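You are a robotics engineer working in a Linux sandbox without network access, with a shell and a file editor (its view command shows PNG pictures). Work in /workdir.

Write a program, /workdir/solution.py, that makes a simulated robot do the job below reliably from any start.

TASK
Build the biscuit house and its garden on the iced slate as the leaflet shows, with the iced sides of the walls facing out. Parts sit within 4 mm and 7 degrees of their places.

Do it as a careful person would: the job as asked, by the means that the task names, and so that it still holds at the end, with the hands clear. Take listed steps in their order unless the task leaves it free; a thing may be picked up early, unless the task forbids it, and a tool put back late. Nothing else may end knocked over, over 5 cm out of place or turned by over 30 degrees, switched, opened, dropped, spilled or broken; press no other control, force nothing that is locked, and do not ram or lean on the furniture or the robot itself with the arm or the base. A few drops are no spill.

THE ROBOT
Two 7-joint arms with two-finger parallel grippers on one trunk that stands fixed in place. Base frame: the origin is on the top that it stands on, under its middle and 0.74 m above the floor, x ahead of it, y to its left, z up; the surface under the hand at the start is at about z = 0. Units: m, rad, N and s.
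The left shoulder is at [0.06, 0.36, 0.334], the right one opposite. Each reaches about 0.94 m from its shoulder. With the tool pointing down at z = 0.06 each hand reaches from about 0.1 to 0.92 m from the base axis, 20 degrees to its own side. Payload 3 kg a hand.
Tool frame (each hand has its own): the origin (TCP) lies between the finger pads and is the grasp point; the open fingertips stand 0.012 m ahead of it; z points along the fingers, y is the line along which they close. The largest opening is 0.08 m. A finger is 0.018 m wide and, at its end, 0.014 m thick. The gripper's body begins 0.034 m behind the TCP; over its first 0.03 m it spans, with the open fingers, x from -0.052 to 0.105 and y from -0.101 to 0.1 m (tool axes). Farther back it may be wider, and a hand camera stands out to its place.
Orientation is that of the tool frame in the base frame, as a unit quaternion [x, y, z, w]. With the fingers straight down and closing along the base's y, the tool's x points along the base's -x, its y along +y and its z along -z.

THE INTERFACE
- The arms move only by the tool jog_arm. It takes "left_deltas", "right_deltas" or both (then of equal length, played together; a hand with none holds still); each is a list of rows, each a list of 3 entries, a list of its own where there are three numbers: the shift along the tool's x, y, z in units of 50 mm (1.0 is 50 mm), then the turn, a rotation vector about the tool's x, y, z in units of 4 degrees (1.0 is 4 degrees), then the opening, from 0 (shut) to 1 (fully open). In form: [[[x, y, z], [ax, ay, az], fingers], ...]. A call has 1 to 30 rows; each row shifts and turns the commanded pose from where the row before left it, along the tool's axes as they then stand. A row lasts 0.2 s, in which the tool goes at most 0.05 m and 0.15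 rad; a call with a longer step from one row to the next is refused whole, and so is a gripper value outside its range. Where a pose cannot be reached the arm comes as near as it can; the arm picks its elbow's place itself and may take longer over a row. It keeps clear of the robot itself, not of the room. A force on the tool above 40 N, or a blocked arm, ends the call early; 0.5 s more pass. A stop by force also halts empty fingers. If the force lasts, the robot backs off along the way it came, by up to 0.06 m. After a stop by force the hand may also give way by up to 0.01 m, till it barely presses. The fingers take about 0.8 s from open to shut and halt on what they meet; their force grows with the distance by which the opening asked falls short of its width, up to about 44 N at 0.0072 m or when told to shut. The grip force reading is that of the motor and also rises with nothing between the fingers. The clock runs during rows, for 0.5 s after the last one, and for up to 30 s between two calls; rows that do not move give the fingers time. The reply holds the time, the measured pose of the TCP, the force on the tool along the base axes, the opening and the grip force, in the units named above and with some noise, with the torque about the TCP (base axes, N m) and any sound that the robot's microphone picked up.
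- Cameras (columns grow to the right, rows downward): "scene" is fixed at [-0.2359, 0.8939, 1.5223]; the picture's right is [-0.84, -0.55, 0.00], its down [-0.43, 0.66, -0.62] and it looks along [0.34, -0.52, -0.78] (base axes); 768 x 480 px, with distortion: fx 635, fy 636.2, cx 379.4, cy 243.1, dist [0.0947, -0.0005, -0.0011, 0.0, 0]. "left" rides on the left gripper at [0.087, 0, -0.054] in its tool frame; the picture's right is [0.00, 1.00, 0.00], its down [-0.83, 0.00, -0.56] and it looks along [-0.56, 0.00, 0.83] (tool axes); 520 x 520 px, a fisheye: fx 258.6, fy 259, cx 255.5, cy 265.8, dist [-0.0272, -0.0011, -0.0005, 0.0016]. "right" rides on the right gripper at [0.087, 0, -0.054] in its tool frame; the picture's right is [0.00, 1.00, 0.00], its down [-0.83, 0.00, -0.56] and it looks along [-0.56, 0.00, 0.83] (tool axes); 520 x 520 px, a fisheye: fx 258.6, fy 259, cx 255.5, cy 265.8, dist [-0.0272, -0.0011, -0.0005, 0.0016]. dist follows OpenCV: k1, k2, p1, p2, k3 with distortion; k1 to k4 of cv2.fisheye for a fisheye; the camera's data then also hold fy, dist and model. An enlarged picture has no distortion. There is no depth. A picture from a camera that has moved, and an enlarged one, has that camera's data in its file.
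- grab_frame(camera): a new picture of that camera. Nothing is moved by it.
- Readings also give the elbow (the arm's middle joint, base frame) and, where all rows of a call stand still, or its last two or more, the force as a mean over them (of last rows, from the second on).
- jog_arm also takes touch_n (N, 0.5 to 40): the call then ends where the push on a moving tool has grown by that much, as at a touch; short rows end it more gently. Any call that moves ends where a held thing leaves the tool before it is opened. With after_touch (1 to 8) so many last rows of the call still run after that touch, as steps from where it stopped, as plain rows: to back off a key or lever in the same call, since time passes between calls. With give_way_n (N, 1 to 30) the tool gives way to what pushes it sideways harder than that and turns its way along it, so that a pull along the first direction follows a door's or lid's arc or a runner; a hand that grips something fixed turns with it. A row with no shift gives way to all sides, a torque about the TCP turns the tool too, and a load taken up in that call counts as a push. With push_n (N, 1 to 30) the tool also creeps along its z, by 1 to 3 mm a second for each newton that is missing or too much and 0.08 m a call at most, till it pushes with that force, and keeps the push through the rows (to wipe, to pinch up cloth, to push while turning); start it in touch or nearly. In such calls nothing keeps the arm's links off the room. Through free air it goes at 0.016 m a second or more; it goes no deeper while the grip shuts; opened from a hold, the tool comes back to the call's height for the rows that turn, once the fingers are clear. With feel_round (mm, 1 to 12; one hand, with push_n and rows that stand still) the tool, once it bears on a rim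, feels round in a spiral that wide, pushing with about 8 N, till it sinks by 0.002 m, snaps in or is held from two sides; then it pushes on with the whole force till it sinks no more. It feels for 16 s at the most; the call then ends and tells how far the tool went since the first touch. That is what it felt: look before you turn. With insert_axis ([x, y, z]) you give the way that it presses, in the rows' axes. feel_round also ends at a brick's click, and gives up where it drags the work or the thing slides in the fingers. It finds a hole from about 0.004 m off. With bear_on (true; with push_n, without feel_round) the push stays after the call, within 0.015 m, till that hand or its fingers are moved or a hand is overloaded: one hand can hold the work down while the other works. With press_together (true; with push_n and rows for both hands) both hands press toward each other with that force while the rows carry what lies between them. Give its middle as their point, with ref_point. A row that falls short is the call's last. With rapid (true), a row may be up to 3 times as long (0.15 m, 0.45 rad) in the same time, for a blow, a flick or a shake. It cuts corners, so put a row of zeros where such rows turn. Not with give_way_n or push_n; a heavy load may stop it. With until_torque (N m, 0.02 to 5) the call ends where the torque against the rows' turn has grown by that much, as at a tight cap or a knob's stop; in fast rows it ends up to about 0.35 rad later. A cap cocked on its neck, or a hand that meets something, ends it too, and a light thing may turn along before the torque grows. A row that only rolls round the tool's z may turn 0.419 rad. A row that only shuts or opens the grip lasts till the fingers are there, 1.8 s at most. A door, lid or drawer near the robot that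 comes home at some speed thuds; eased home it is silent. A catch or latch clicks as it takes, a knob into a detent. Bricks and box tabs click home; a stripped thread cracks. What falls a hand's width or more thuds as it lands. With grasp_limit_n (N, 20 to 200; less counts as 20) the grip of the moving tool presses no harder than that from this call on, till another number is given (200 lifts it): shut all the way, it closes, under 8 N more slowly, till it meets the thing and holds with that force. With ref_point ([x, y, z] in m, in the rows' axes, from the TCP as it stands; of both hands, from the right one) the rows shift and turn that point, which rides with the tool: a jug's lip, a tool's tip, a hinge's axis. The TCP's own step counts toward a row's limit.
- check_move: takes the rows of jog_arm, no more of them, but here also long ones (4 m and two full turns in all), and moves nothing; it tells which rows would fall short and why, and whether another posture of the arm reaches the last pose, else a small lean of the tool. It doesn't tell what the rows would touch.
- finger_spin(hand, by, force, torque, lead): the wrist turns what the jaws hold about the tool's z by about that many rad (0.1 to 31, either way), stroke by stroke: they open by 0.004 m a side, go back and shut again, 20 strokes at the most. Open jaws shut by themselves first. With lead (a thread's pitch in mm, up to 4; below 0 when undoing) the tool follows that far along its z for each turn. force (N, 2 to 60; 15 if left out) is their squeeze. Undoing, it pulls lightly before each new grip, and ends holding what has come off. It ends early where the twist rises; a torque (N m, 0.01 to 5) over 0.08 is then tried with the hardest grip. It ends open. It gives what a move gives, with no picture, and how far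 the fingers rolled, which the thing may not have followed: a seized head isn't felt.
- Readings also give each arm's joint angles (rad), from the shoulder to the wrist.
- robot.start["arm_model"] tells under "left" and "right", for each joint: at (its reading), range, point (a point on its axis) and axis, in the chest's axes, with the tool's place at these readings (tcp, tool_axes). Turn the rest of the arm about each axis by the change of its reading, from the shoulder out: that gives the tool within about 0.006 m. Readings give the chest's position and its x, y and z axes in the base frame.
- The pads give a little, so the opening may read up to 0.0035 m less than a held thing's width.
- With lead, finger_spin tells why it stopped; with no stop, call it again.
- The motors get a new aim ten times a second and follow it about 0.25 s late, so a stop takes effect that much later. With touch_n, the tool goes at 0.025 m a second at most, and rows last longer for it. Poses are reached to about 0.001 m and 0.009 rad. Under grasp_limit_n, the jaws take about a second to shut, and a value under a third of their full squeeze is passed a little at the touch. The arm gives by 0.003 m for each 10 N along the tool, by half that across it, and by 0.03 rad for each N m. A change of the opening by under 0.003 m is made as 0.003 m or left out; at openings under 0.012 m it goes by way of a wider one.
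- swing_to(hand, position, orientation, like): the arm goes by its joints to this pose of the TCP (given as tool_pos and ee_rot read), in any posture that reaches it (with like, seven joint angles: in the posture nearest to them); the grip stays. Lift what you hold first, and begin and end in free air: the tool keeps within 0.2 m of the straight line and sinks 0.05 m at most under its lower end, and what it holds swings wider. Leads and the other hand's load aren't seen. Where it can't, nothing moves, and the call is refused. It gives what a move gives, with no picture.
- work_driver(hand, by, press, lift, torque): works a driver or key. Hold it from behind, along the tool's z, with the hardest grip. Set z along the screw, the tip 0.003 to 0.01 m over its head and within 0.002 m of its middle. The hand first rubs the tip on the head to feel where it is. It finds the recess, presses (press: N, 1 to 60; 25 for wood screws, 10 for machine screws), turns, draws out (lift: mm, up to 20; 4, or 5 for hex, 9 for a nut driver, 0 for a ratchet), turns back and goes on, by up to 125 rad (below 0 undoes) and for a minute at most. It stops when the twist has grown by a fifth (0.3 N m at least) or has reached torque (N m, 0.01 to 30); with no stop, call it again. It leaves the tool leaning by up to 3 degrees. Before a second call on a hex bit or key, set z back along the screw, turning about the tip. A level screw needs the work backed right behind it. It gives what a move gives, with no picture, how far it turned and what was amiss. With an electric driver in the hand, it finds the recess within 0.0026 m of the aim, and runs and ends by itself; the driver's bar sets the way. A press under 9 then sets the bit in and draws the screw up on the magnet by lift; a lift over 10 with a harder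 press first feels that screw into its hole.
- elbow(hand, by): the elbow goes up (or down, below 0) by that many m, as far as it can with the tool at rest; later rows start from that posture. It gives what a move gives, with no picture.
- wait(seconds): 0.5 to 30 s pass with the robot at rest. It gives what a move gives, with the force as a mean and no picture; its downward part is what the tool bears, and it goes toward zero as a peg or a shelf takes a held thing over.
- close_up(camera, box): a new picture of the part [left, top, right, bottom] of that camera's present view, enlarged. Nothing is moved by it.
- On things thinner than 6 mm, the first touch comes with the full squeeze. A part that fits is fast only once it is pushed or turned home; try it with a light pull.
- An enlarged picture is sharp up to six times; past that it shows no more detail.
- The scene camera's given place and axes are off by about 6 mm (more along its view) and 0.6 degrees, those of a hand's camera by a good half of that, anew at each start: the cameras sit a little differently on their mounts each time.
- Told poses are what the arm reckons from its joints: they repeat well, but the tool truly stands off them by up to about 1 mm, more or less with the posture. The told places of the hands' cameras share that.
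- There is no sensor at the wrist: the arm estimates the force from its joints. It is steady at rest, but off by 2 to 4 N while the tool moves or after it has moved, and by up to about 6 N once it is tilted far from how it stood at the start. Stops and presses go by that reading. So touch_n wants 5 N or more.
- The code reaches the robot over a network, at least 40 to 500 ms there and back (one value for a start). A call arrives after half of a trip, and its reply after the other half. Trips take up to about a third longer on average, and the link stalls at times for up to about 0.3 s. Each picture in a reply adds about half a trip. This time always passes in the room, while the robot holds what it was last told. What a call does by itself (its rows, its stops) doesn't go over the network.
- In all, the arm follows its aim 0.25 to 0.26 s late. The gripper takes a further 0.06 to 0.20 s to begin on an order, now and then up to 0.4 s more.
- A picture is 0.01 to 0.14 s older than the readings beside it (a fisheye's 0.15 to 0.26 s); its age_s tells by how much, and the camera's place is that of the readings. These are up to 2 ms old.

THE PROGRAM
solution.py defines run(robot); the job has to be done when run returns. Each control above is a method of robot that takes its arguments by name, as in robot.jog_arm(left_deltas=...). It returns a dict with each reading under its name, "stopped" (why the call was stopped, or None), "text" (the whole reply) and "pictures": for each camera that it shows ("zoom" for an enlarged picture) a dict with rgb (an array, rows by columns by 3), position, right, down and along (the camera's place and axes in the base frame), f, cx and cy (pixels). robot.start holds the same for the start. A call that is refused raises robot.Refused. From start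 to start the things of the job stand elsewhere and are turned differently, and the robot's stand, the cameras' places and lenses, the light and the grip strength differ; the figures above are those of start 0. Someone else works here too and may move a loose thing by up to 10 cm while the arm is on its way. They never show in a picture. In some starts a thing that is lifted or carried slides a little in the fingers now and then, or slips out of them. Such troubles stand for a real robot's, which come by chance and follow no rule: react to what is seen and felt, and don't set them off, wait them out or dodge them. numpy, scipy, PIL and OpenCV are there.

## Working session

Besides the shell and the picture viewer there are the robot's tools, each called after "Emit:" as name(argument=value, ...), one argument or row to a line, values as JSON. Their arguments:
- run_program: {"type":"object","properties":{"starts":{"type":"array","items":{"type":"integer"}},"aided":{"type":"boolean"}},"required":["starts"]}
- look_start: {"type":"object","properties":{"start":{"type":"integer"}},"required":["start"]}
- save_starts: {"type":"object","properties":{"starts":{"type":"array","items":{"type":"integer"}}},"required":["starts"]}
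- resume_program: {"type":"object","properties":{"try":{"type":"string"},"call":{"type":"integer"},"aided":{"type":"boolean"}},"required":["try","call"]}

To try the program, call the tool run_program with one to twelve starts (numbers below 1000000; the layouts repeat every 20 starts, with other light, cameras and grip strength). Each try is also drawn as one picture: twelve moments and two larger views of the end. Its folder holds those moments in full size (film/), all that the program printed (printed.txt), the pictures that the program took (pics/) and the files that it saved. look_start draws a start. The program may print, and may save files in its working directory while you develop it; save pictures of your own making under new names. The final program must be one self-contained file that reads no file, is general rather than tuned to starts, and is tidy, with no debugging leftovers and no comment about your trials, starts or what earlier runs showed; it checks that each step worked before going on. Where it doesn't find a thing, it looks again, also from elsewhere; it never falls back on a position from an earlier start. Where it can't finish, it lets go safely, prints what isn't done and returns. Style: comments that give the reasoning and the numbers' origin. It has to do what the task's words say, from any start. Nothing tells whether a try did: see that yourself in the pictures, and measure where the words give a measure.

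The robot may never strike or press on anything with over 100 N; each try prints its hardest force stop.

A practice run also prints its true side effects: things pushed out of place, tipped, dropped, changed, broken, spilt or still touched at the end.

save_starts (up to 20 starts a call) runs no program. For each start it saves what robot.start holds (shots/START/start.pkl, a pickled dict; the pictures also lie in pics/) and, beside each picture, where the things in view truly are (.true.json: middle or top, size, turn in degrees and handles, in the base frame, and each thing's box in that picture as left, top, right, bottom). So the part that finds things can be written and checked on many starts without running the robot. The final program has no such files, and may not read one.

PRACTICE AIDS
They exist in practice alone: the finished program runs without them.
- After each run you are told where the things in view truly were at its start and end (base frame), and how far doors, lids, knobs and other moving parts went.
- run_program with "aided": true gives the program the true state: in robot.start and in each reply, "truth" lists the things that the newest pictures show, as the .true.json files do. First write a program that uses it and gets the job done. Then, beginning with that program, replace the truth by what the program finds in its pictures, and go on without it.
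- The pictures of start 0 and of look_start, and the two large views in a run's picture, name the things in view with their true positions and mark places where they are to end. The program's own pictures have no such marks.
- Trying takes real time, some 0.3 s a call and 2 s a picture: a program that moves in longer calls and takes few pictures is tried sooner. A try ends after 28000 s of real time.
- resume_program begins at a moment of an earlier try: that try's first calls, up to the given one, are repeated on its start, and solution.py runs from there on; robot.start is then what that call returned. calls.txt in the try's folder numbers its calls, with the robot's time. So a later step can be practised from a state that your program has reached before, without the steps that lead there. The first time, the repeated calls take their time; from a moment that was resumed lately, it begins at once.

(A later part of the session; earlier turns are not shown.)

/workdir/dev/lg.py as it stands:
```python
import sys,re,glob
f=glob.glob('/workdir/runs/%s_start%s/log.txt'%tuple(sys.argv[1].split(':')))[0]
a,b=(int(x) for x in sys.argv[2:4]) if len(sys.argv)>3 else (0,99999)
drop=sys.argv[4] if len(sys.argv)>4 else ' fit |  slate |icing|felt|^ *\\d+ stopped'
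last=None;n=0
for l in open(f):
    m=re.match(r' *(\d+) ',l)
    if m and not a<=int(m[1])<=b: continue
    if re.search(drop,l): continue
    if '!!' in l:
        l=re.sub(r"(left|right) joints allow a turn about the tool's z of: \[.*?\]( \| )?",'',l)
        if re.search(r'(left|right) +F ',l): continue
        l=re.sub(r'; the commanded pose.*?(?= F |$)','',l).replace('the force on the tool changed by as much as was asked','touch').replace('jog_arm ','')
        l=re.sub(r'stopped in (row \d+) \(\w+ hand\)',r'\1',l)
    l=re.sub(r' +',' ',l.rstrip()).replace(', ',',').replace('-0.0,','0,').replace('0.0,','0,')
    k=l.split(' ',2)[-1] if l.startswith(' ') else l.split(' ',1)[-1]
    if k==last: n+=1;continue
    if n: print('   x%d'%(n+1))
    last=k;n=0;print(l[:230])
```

Emit:
run_program(
  starts=[20,23,24,26,27,30,33,36],
)

```text
start 20: the program ran to its end; ended at 1068 s after 704 calls; force stops 0; side effects: house ridge broken; picture: runs/018_start20/film.png
truly, at the start (base frame, m): iced slate middle [0.339, -0.046, 0.014], turned -84.0 degrees; door gable middle [0.395, 0.302, 0.054], turned -90.0 degrees; biscuit wall middle [0.395, 0.173, 0.036], turned -90.0 degrees; biscuit roof middle [0.42, -0.265, 0.031], turned -90.0 degrees; biscuit fence middle [0.325, 0.338, 0.026], turned -90.0 degrees; round window gable middle [0.46, 0.302, 0.054], turned -90.0 degrees; biscuit wall middle [0.46, 0.173, 0.036], turned -90.0 degrees; biscuit roof middle [0.42, -0.36, 0.031], turned -90.0 degrees; biscuit fence middle [0.325, 0.258, 0.026], turned -90.0 degrees; wafer roll middle [0.259, 0.295, 0.024], turned 0.0 degrees; sugar snowman middle [0.264, 0.192, 0.034], turned 148.0 degrees; chocolate stick middle [0.46, -0.445, 0.046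], turned -90.0 degrees; large star biscuit middle [0.28, -0.26, 0.016], turned -90.0 degrees; medium star biscuit middle [0.28, -0.393, 0.016], turned -90.0 degrees; small star biscuit middle [0.28, -0.332, 0.016], turned -90.0 degrees; tiny star biscuit middle [0.211, -0.532, 0.006], turned -131.0 degrees
truly, at the end (base frame, m): iced slate middle [0.339, -0.046, 0.014], turned -84.0 degrees; door gable middle [0.312, -0.006, 0.06], turned -84.0 degrees; biscuit wall middle [0.357, 0.045, 0.042], turned -174.0 degrees; biscuit roof middle [0.358, 0.038, 0.094], turned 95.0 degrees; biscuit fence middle [0.325, 0.338, 0.026], turned -90.0 degrees; round window gable middle [0.411, 0.003, 0.06], turned 96.0 degrees; biscuit wall middle [0.366, -0.048, 0.042], turned 6.0 degrees; biscuit roof middle [0.365, -0.04, 0.094], turned -85.0 degrees; biscuit fence middle [0.325, 0.258, 0.026], turned -90.0 degrees; wafer roll middle [0.259, 0.295, 0.024], turned 0.0 degrees; sugar snowman middle [0.264, 0.192, 0.034], turned 148.0 degrees; chocolate stick middle [0.46, -0.445, 0.046], turned -90.0 degrees; large star biscuit middle [0.28, -0.26, 0.016], turned -90.0 degrees; medium star biscuit middle [0.28, -0.393, 0.016], turned -90.0 degrees; small star biscuit middle [0.28, -0.332, 0.016], turned -90.0 degrees; tiny star biscuit middle [0.211, -0.532, 0.006], turned -131.0 degrees
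Looking again: the fingers closed to 7 mm on the wafer roll.
Looking again: no wafer roll was found.
Looking again: no wafer roll was found.
Looking again: no wafer roll was found.
Looking again: no wafer roll was found.
dev cap

start 23: the program ran to its end; ended at 1072 s after 675 calls; force stops 0; side effects: house ridge broken; picture: runs/018_start23/film.png
truly, at the start (base frame, m): iced slate middle [0.344, 0.045, 0.014], turned -92.0 degrees; door gable middle [0.393, 0.395, 0.054], turned -92.0 degrees; biscuit wall middle [0.388, 0.266, 0.036], turned -92.0 degrees; biscuit roof middle [0.42, -0.165, 0.031], turned -90.0 degrees; biscuit fence middle [0.324, 0.434, 0.026], turned -92.0 degrees; round window gable middle [0.458, 0.393, 0.054], turned -92.0 degrees; biscuit wall middle [0.453, 0.264, 0.036], turned -92.0 degrees; biscuit roof middle [0.42, -0.26, 0.031], turned -90.0 degrees; biscuit fence middle [0.321, 0.354, 0.026], turned -92.0 degrees; wafer roll middle [0.256, 0.393, 0.024], turned -2.0 degrees; sugar snowman middle [0.351, 0.31, 0.034], turned -4.0 degrees; chocolate stick middle [0.46, -0.345, 0.046], turned -90.0 degrees; large star biscuit middle [0.281, -0.138, 0.016], turned -73.0 degrees; medium star biscuit middle [0.28, -0.293, 0.016], turned -90.0 degrees; small star biscuit middle [0.28, -0.232, 0.016], turned -90.0 degrees; tiny star biscuit middle [0.26, -0.351, 0.016], turned -147.0 degrees
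truly, at the end (base frame, m): iced slate middle [0.344, 0.045, 0.014], turned -92.0 degrees; door gable middle [0.321, 0.088, 0.06], turned -92.0 degrees; biscuit wall middle [0.375, 0.132, 0.042], turned 178.0 degrees; biscuit roof middle [0.374, 0.125, 0.094], turned 88.0 degrees; biscuit fence middle [0.324, 0.434, 0.026], turned -92.0 degrees; round window gable middle [0.422, 0.083, 0.06], turned 88.0 degrees; biscuit wall middle [0.37, 0.04, 0.042], turned -3.0 degrees; biscuit roof middle [0.37, 0.046, 0.094], turned -92.0 degrees; biscuit fence middle [0.321, 0.354, 0.026], turned -92.0 degrees; wafer roll middle [0.257, 0.393, 0.024], turned -2.0 degrees; sugar snowman middle [0.35, 0.31, 0.034], turned -4.0 degrees; chocolate stick middle [0.46, -0.345, 0.046], turned -90.0 degrees; large star biscuit middle [0.281, -0.138, 0.016], turned -73.0 degrees; medium star biscuit middle [0.28, -0.293, 0.016], turned -90.0 degrees; small star biscuit middle [0.28, -0.232, 0.016], turned -90.0 degrees; tiny star biscuit middle [0.26, -0.351, 0.016], turned -147.0 degrees
Looking again: the fingers closed to 8 mm on the wafer roll.
Looking again: the fingers closed to 6 mm on the wafer roll.
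Looking again: the fingers closed to 5 mm on the wafer roll.
Looking again: the fingers closed to 6 mm on the wafer roll.
Looking again: no wafer roll was found.
dev cap

start 24: the program ran to its end; ended at 1083 s after 677 calls; force stops 0; side effects: house ridge broken; picture: runs/018_start24/film.png
truly, at the start (base frame, m): iced slate middle [0.322, 0.051, 0.014], turned -23.0 degrees; door gable middle [0.39, 0.401, 0.054], turned -92.0 degrees; biscuit wall middle [0.387, 0.272, 0.036], turned -92.0 degrees; biscuit roof middle [0.42, -0.165, 0.031], turned -90.0 degrees; biscuit fence middle [0.321, 0.439, 0.026], turned -92.0 degrees; round window gable middle [0.455, 0.399, 0.054], turned -92.0 degrees; biscuit wall middle [0.452, 0.27, 0.036], turned -92.0 degrees; biscuit roof middle [0.42, -0.26, 0.031], turned -90.0 degrees; biscuit fence middle [0.319, 0.359, 0.026], turned -92.0 degrees; wafer roll middle [0.254, 0.397, 0.024], turned -2.0 degrees; sugar snowman middle [0.222, 0.284, 0.034], turned 10.0 degrees; chocolate stick middle [0.46, -0.345, 0.046], turned -90.0 degrees; large star biscuit middle [0.28, -0.16, 0.016], turned -90.0 degrees; medium star biscuit middle [0.28, -0.293, 0.016], turned -90.0 degrees; small star biscuit middle [0.28, -0.232, 0.016], turned -90.0 degrees; tiny star biscuit middle [0.28, -0.35, 0.016], turned -90.0 degrees
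truly, at the end (base frame, m): iced slate middle [0.322, 0.051, 0.014], turned -23.0 degrees; door gable middle [0.273, 0.045, 0.06], turned -23.0 degrees; biscuit wall middle [0.249, 0.108, 0.042], turned -113.0 degrees; biscuit roof middle [0.257, 0.107, 0.094], turned 157.0 degrees; biscuit fence middle [0.321, 0.439, 0.026], turned -92.0 degrees; round window gable middle [0.312, 0.138, 0.06], turned 158.0 degrees; biscuit wall middle [0.336, 0.072, 0.042], turned 67.0 degrees; biscuit roof middle [0.329, 0.076, 0.094], turned -23.0 degrees; biscuit fence middle [0.318, 0.359, 0.026], turned -92.0 degrees; wafer roll middle [0.251, 0.397, 0.024], turned -1.0 degrees; sugar snowman middle [0.221, 0.284, 0.034], turned 10.0 degrees; chocolate stick middle [0.46, -0.345, 0.046], turned -90.0 degrees; large star biscuit middle [0.28, -0.16, 0.016], turned -90.0 degrees; medium star biscuit middle [0.28, -0.293, 0.016], turned -90.0 degrees; small star biscuit middle [0.28, -0.232, 0.016], turned -90.0 degrees; tiny star biscuit middle [0.28, -0.35, 0.016], turned -90.0 degrees
Looking again: the fingers closed to 8 mm on the wafer roll.
Looking again: the fingers closed to 6 mm on the wafer roll.
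Looking again: the fingers closed to 6 mm on the wafer roll.
Looking again: no wafer roll was found.
Looking again: no wafer roll was found.
dev cap

start 26: the program ran to its end; ended at 1166 s after 709 calls; force stops 0; side effects: house ridge broken; picture: runs/018_start26/film.png
truly, at the start (base frame, m): iced slate middle [0.333, 0.065, 0.014], turned -92.0 degrees; door gable middle [0.395, 0.402, 0.054], turned -90.0 degrees; biscuit wall middle [0.395, 0.273, 0.036], turned -90.0 degrees; biscuit roof middle [0.42, -0.165, 0.031], turned -90.0 degrees; biscuit fence middle [0.325, 0.438, 0.026], turned -90.0 degrees; round window gable middle [0.46, 0.402, 0.054], turned -90.0 degrees; biscuit wall middle [0.46, 0.273, 0.036], turned -90.0 degrees; biscuit roof middle [0.42, -0.26, 0.031], turned -90.0 degrees; biscuit fence middle [0.325, 0.358, 0.026], turned -90.0 degrees; wafer roll middle [0.259, 0.395, 0.024], turned 0.0 degrees; sugar snowman middle [0.32, 0.499, 0.024], turned -10.0 degrees; chocolate stick middle [0.46, -0.345, 0.046], turned -90.0 degrees; large star biscuit middle [0.284, -0.123, 0.016], turned 92.0 degrees; medium star biscuit middle [0.28, -0.293, 0.016], turned -90.0 degrees; small star biscuit middle [0.265, -0.231, 0.016], turned 146.0 degrees; tiny star biscuit middle [0.28, -0.35, 0.016], turned -90.0 degrees
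truly, at the end (base frame, m): iced slate middle [0.333, 0.065, 0.014], turned -92.0 degrees; door gable middle [0.309, 0.107, 0.06], turned -91.0 degrees; biscuit wall middle [0.36, 0.153, 0.042], turned 179.0 degrees; biscuit roof middle [0.361, 0.145, 0.094], turned 89.0 degrees; biscuit fence middle [0.324, 0.438, 0.026], turned -90.0 degrees; round window gable middle [0.409, 0.104, 0.06], turned 88.0 degrees; biscuit wall middle [0.358, 0.059, 0.042], turned -1.0 degrees; biscuit roof middle [0.358, 0.067, 0.094], turned -91.0 degrees; biscuit fence middle [0.324, 0.358, 0.026], turned -90.0 degrees; wafer roll middle [0.258, 0.395, 0.024], turned 0.0 degrees; sugar snowman middle [0.289, 0.279, 0.034], turned -131.0 degrees; chocolate stick middle [0.46, -0.345, 0.046], turned -90.0 degrees; large star biscuit middle [0.284, -0.123, 0.016], turned 92.0 degrees; medium star biscuit middle [0.28, -0.293, 0.016], turned -90.0 degrees; small star biscuit middle [0.265, -0.231, 0.016], turned 146.0 degrees; tiny star biscuit middle [0.28, -0.35, 0.016], turned -90.0 degrees
Looking again: the fingers closed to 8 mm on the wafer roll.
Looking again: the fingers closed to 7 mm on the wafer roll.
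Looking again: the fingers closed to 7 mm on the wafer roll.
Looking again: no wafer roll was found.
Looking again: the fingers closed to 7 mm on the wafer roll.
dev cap

start 27: the program ran to its end; ended at 1033 s after 647 calls; force stops 0; side effects: house ridge broken; picture: runs/018_start27/film.png
truly, at the start (base frame, m): iced slate middle [0.318, 0.052, 0.014], turned -28.0 degrees; door gable middle [0.395, 0.402, 0.054], turned -90.0 degrees; biscuit wall middle [0.395, 0.273, 0.036], turned -90.0 degrees; biscuit roof middle [0.42, -0.165, 0.031], turned -90.0 degrees; biscuit fence middle [0.325, 0.438, 0.026], turned -90.0 degrees; round window gable middle [0.46, 0.402, 0.054], turned -90.0 degrees; biscuit wall middle [0.46, 0.273, 0.036], turned -90.0 degrees; biscuit roof middle [0.42, -0.26, 0.031], turned -90.0 degrees; biscuit fence middle [0.325, 0.358, 0.026], turned -90.0 degrees; wafer roll middle [0.259, 0.395, 0.024], turned 0.0 degrees; sugar snowman middle [0.261, 0.268, 0.034], turned 44.0 degrees; chocolate stick middle [0.46, -0.345, 0.046], turned -90.0 degrees; large star biscuit middle [0.28, -0.16, 0.016], turned -90.0 degrees; medium star biscuit middle [0.237, -0.427, 0.006], turned 137.0 degrees; small star biscuit middle [0.264, -0.229, 0.016], turned -63.0 degrees; tiny star biscuit middle [0.269, -0.342, 0.016], turned 16.0 degrees
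truly, at the end (base frame, m): iced slate middle [0.318, 0.052, 0.014], turned -28.0 degrees; door gable middle [0.27, 0.05, 0.06], turned -28.0 degrees; biscuit wall middle [0.252, 0.115, 0.042], turned -118.0 degrees; biscuit roof middle [0.259, 0.113, 0.094], turned 152.0 degrees; biscuit fence middle [0.326, 0.438, 0.026], turned -90.0 degrees; round window gable middle [0.317, 0.139, 0.06], turned 152.0 degrees; biscuit wall middle [0.334, 0.073, 0.042], turned 62.0 degrees; biscuit roof middle [0.328, 0.076, 0.094], turned -28.0 degrees; biscuit fence middle [0.326, 0.358, 0.026], turned -90.0 degrees; wafer roll middle [0.258, 0.395, 0.024], turned 0.0 degrees; sugar snowman middle [0.262, 0.268, 0.034], turned 44.0 degrees; chocolate stick middle [0.46, -0.345, 0.046], turned -90.0 degrees; large star biscuit middle [0.28, -0.16, 0.016], turned -90.0 degrees; medium star biscuit middle [0.237, -0.427, 0.006], turned 137.0 degrees; small star biscuit middle [0.264, -0.229, 0.016], turned -63.0 degrees; tiny star biscuit middle [0.269, -0.342, 0.016], turned 16.0 degrees
Looking again: the fingers closed to 7 mm on the wafer roll.
Looking again: the fingers closed to 5 mm on the wafer roll.
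Looking again: no wafer roll was found.
Looking again: no wafer roll was found.
Looking again: no wafer roll was found.
dev cap

start 30: the program ran to its end; ended at 696 s after 420 calls; force stops 0; side effects: none; picture: runs/018_start30/film.png
truly, at the start (base frame, m): iced slate middle [0.266, 0.06, 0.014], turned -22.0 degrees; door gable middle [0.395, 0.402, 0.054], turned -90.0 degrees; biscuit wall middle [0.395, 0.273, 0.036], turned -90.0 degrees; biscuit roof middle [0.42, -0.165, 0.031], turned -90.0 degrees; biscuit fence middle [0.325, 0.438, 0.026], turned -90.0 degrees; round window gable middle [0.46, 0.402, 0.054], turned -90.0 degrees; biscuit wall middle [0.46, 0.273, 0.036], turned -90.0 degrees; biscuit roof middle [0.42, -0.26, 0.031], turned -90.0 degrees; biscuit fence middle [0.325, 0.358, 0.026], turned -90.0 degrees; wafer roll middle [0.259, 0.395, 0.024], turned 0.0 degrees; sugar snowman middle [0.35, 0.278, 0.034], turned -5.0 degrees; chocolate stick middle [0.46, -0.345, 0.046], turned -90.0 degrees; large star biscuit middle [0.28, -0.16, 0.016], turned -90.0 degrees; medium star biscuit middle [0.28, -0.293, 0.016], turned -90.0 degrees; small star biscuit middle [0.28, -0.232, 0.016], turned -90.0 degrees; tiny star biscuit middle [0.28, -0.418, 0.006], turned -46.0 degrees
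truly, at the end (base frame, m): iced slate middle [0.266, 0.06, 0.014], turned -22.0 degrees; door gable middle [0.229, 0.098, 0.03], turned -23.0 degrees; biscuit wall middle [0.395, 0.273, 0.036], turned -90.0 degrees; biscuit roof middle [0.42, -0.165, 0.031], turned -90.0 degrees; biscuit fence middle [0.326, 0.438, 0.026], turned -90.0 degrees; round window gable middle [0.255, 0.147, 0.06], turned 158.0 degrees; biscuit wall middle [0.46, 0.273, 0.036], turned -90.0 degrees; biscuit roof middle [0.42, -0.26, 0.031], turned -90.0 degrees; biscuit fence middle [0.325, 0.358, 0.026], turned -90.0 degrees; wafer roll middle [0.259, 0.395, 0.024], turned 0.0 degrees; sugar snowman middle [0.35, 0.278, 0.034], turned -5.0 degrees; chocolate stick middle [0.46, -0.345, 0.046], turned -90.0 degrees; large star biscuit middle [0.28, -0.16, 0.016], turned -90.0 degrees; medium star biscuit middle [0.28, -0.293, 0.016], turned -90.0 degrees; small star biscuit middle [0.28, -0.232, 0.016], turned -90.0 degrees; tiny star biscuit middle [0.28, -0.418, 0.006], turned -46.0 degrees
Looking again: it slipped out of the fingers.
Looking again: no door gable was found.
Looking again: no door gable was found.
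Looking again: no door gable was found.
Looking again: no door gable was found.
dev cap

start 33: the program ran to its end; ended at 1112 s after 713 calls; force stops 0; side effects: house ridge broken; picture: runs/018_start33/film.png
truly, at the start (base frame, m): iced slate middle [0.292, 0.06, 0.014], turned 1.0 degrees; door gable middle [0.395, 0.402, 0.054], turned -90.0 degrees; biscuit wall middle [0.395, 0.273, 0.036], turned -90.0 degrees; biscuit roof middle [0.42, -0.165, 0.031], turned -90.0 degrees; biscuit fence middle [0.325, 0.438, 0.026], turned -90.0 degrees; round window gable middle [0.46, 0.402, 0.054], turned -90.0 degrees; biscuit wall middle [0.46, 0.273, 0.036], turned -90.0 degrees; biscuit roof middle [0.42, -0.26, 0.031], turned -90.0 degrees; biscuit fence middle [0.325, 0.358, 0.026], turned -90.0 degrees; wafer roll middle [0.259, 0.395, 0.024], turned 0.0 degrees; sugar snowman middle [0.307, 0.501, 0.024], turned 80.0 degrees; chocolate stick middle [0.46, -0.345, 0.046], turned -90.0 degrees; large star biscuit middle [0.265, -0.117, 0.015], turned -157.0 degrees; medium star biscuit middle [0.28, -0.293, 0.016], turned -90.0 degrees; small star biscuit middle [0.28, -0.232, 0.016], turned -90.0 degrees; tiny star biscuit middle [0.263, -0.424, 0.006], turned 55.0 degrees
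truly, at the end (base frame, m): iced slate middle [0.292, 0.06, 0.014], turned 1.0 degrees; door gable middle [0.251, 0.035, 0.06], turned 2.0 degrees; biscuit roof middle [0.21, 0.084, 0.094], turned 1.0 degrees; biscuit fence middle [0.325, 0.438, 0.026], turned -90.0 degrees; round window gable middle [0.248, 0.135, 0.06], turned -178.0 degrees; biscuit roof middle [0.289, 0.086, 0.094], turned 2.0 degrees; biscuit fence middle [0.325, 0.358, 0.026], turned -90.0 degrees; wafer roll middle [0.264, 0.397, 0.024], turned 1.0 degrees; sugar snowman middle [0.289, 0.281, 0.034], turned 47.0 degrees; chocolate stick middle [0.46, -0.345, 0.046], turned -90.0 degrees; large star biscuit middle [0.265, -0.117, 0.015], turned -157.0 degrees; medium star biscuit middle [0.28, -0.293, 0.016], turned -90.0 degrees; small star biscuit middle [0.28, -0.232, 0.016], turned -90.0 degrees; tiny star biscuit middle [0.263, -0.424, 0.006], turned 55.0 degrees; meringue tip middle [0.316, -0.357, 0.027], turned -175.0 degrees; wall board middle [0.361, 0.35, 0.011], turned -90.0 degrees
Looking again: the fingers closed to 8 mm on the wafer roll.
Looking again: the fingers closed to 7 mm on the wafer roll.
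Looking again: the fingers closed to 6 mm on the wafer roll.
Looking again: the fingers closed to 6 mm on the wafer roll.
Looking again: the fingers closed to 4 mm on the wafer roll.
dev cap

start 36: the program ran to its end; ended at 1205 s after 666 calls; force stops 0; side effects: house ridge broken; picture: runs/018_start36/film.png
truly, at the start (base frame, m): iced slate middle [0.264, 0.073, 0.014], turned 12.0 degrees; door gable middle [0.395, 0.402, 0.054], turned -90.0 degrees; biscuit wall middle [0.395, 0.273, 0.036], turned -90.0 degrees; biscuit roof middle [0.42, -0.165, 0.031], turned -90.0 degrees; biscuit fence middle [0.325, 0.438, 0.026], turned -90.0 degrees; round window gable middle [0.46, 0.402, 0.054], turned -90.0 degrees; biscuit wall middle [0.46, 0.273, 0.036], turned -90.0 degrees; biscuit roof middle [0.42, -0.26, 0.031], turned -90.0 degrees; biscuit fence middle [0.325, 0.358, 0.026], turned -90.0 degrees; wafer roll middle [0.259, 0.395, 0.024], turned 0.0 degrees; sugar snowman middle [0.189, 0.28, 0.024], turned 28.0 degrees; chocolate stick middle [0.46, -0.345, 0.046], turned -90.0 degrees; large star biscuit middle [0.251, -0.139, 0.016], turned -161.0 degrees; medium star biscuit middle [0.28, -0.293, 0.016], turned -90.0 degrees; small star biscuit middle [0.28, -0.232, 0.016], turned -90.0 degrees; tiny star biscuit middle [0.279, -0.368, 0.016], turned -130.0 degrees
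truly, at the end (base frame, m): iced slate middle [0.264, 0.073, 0.014], turned 12.0 degrees; door gable middle [0.228, 0.041, 0.06], turned 12.0 degrees; biscuit roof middle [0.18, 0.082, 0.094], turned 12.0 degrees; biscuit fence middle [0.325, 0.438, 0.026], turned -90.0 degrees; round window gable middle [0.208, 0.139, 0.06], turned -168.0 degrees; biscuit roof middle [0.256, 0.099, 0.094], turned 12.0 degrees; biscuit fence middle [0.325, 0.358, 0.026], turned -90.0 degrees; wafer roll middle [0.256, 0.395, 0.024], turned 0.0 degrees; sugar snowman middle [0.189, 0.28, 0.024], turned 28.0 degrees; chocolate stick middle [0.46, -0.345, 0.046], turned -90.0 degrees; large star biscuit middle [0.251, -0.139, 0.016], turned -161.0 degrees; medium star biscuit middle [0.28, -0.293, 0.016], turned -90.0 degrees; small star biscuit middle [0.28, -0.232, 0.016], turned -90.0 degrees; tiny star biscuit middle [0.279, -0.368, 0.016], turned -130.0 degrees; meringue tip middle [0.319, -0.203, 0.027], turned 1.0 degrees; open biscuit bag middle [0.294, -0.601, 0.121], turned -92.0 degrees
Looking again: the fingers closed to 7 mm on the wafer roll.
Looking again: the fingers closed to 5 mm on the wafer roll.
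Looking again: no wafer roll was found.
Looking again: no wafer roll was found.
Looking again: no wafer roll was found.
dev cap
```

```bash
cd /workdir; export OMP_NUM_THREADS=1; grep -B1 -A1 SLIP runs/018_start30/log.txt | cut -c1-200; grep -n "" runs/018_start30/calls.txt | sed -n 102,108p | cut -c1-250; for s in 20 23 24 26 27 33 36; do echo "-- $s"; python dev/lg.py 018:$s 56 400 | grep "JUDGE\|MEND\|!!\|watcher False\|no route\| grip.* 0.0[12]\b\|confirm wafer" | awk '{ if ($2=="JUDGE") {n=NF; printf "%s ", $(n-2)} else print }' | cut -c1-260; echo; done
```

```text
 102  grip 0.0059 0.006 [-1.5 0.0 -0.2 -0.0 -0.2 -0.2]
 106 SLIP at swing_to right [218.0 51.4 239.8 -174.1 33.5 15.3] other [-21.2 986.1 456.5 -134.1 117.5 2.3] clock 183.8
 106 TROUBLE it slipped out of the fingers
102:102 175.8 s jog_arm
103:103 177.6 s jog_arm
104:104 179.6 s jog_arm
105:105 183.8 s swing_to
106:106 186.5 s swing_to
107:107 188.5 s jog_arm
108:108 190.5 s swing_to
-- 20
 78 !! left row 8: touch F [0.4,-0.1,-1.0] gap 0.0049
 79 !! left the left tool went since the first touch: [-0.0012,0.0011,-0.0089] | row 2: it sank and bears again,or is held from two sides F [0.6,0.7,-0.3] gap 0.0049
[0.0018 [0.0014 [0.0014 [0.0013 [0.0009 [0.0012 [0.0016 [0.0074 [0.0005 [0.0006  229 MEND door gable [0.0074 0.1729] ('left',np.float64(0.23),'[-0.0 -0.0 81.5 -0.0 180.0 0.0]')
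[0.0013 [0.0103 [0.0004 [0.0004  272 !! right row 9: touch F [1.5,-2.2,1.0] gap 0.0049
 273 !! right the right tool went since the first touch: [0.0001,0.0003,-0.0074] | row 2: it sank and bears again,or is held from two sides F [2.0,-2.8,0.6] gap 0.0049
[0.0018 [0.0014 [0.002 [0.0008 [0.0006 [0.0016 [0.0011 [0.0011 [0.0017 [0.0004 [0.0012  384 confirm wafer roll 0.59 0.95 [0.7 -0.6 -0.3 -0.0 0.0 0.0]

-- 23
 82 !! left row 10: touch F [1.0,0.2,-0.3] gap 0.0057
 83 !! left the left tool went since the first touch: [0.0002,0.0005,-0.0075] | row 2: it sank and bears again,or is held from two sides F [-0.7,0.1,0.5] gap 0.0057
[0.0014  114 !! left row 9: touch F [-0.4,0.4,0.2] gap 0.0051
 115 !! left the left tool went since the first touch: [0.0002,-0.0006,0.0008] | row 2: it sank and bears again,or is held from two sides F [0,0.6,0.9] gap 0.0051
[0.001 [0.0013 [0.001 [0.0011 [0.0021 0.005 [0.001 0.015 [0.0015 [0.0004 [0.0009 [0.0014 [0.001 0.004 [0.0009  315 confirm wafer roll 0.78 0.97 [-0.2 0.6 0.1 0.0 0.3 0.0]
0.01 [0.0009 [0.0008 [0.0011 

-- 24
 85 !! left row 9: touch F [0.6,1.7,2.2] gap 0.0053
 86 !! left the left tool went since the first touch: [0.0002,0.0002,-0.0074] | row 2: it sank and bears again,or is held from two sides F [1.9,1.5,2.1] gap 0.0053
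[0.0014  120 !! left row 6: touch F [0.6,0.1,-0.1] gap 0.0053
 121 !! left the left tool went since the first touch: [-0.0003,0.0003,-0.0076] | row 2: it sank and bears again,or is held from two sides F [0.6,0.3,0.8] gap 0.0053
[0.0026 [0.0013 [0.0015 [0.001 [0.0014 [0.0014 [0.0014 [0.0017 [0.0018 [0.0005 [0.0009 [0.0008 [0.0011 [0.0003 [0.0007  326 confirm wafer roll 0.79 0.98 [-1.4 0.1 0.4 0.0 0.7 0.1]
[0.0009 [0.0009 [0.0003 [0.0008 

-- 26
 92 !! left row 7: touch F [-1.0,-0.9,1.6] gap 0.006
 93 !! left the left tool went since the first touch: [0,0.001,-0.0102] | row 2: it sank and bears again,or is held from two sides F [-0.6,-1.2,0.1] gap 0.006
[0.0028  126 !! left row 8: touch F [-0.4,0.9,2.0] gap 0.0055
 127 !! left the left tool went since the first touch: [-0.0001,0,-0.0079] | row 2: it sank and bears again,or is held from two sides F [-1.2,0.9,2.2] gap 0.0055
[0.0014 [0.0011 [0.0011 [0.0012 [0.0009 [0.001 [0.0011 [0.0009 [0.0004 0.009 [0.0005 [0.0011 [0.001 0.004 [0.0004  332 grip 0.0187 0.02 [-0.1 0.7 -0.4 0.1 0.5 0.1]
 346 confirm wafer roll 0.81 0.99 [-0.3 0.2 -0.1 0.0 0.0 0.0]
0.005 [0.0009 0.002 [0.0005 

-- 27
[0.0016  118 !! left row 7: touch F [-0.5,1.4,0.2] gap 0.0067
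 119 !! left the left tool went since the first touch: [-0.001,-0.0008,-0.0101] | row 2: it sank and bears again,or is held from two sides F [0,0.4,-1.2] gap 0.0067
[0.0012 [0.0009 [0.0008 [0.0012 [0.0012 [0.0011 [0.0007 [0.0012 [0.0011 [0.0004 [0.0009 [0.0005 [0.0009 0.004 [0.0005  313 confirm wafer roll 0.79 0.98 [-0.0 -1.4 0.4 0.0 0.8 -0.2]
[0.0007 [0.0008 [0.0006 [0.0006 

-- 33
[0.001 [0.0013 [0.0008 [0.0008 0.004 [0.0013 [0.001 [0.0008 [0.0008 [0.0006 [0.0007 [0.0014 [0.001 0.004 [0.0003 0.007  322 grip 0.0185 0.02 [-0.4 0.2 -0.3 0.2 0.1 -0.0]
 337 confirm wafer roll 0.78 0.99 [1.0 -1.6 -0.1 0.0 -0.0 0.1]
[0.001 [0.001 [0.0004 [0.0008 

-- 36
[0.0015  122 !! right row 7: touch F [-1.0,0.4,1.2] gap 0.0061
 123 !! right the right tool went since the first touch: [0,0,-0.0076] | row 2: it sank and bears again,or is held from two sides F [-2.1,-0.2,1.0] gap 0.0061
[0.0013 0.005 [0.001 [0.0013 [0.0016 [0.001 [0.0009 [0.0009 [0.0013 [0.0016 [0.0008  308 no route left
[0.0007 0.005 0.004 [0.0004  326 confirm wafer roll 0.82 0.97 [-0.4 -0.5 -0.1 0.0 0.1 0.4]
[0.0007 [0.0008 [0.0009 [0.0004 
```

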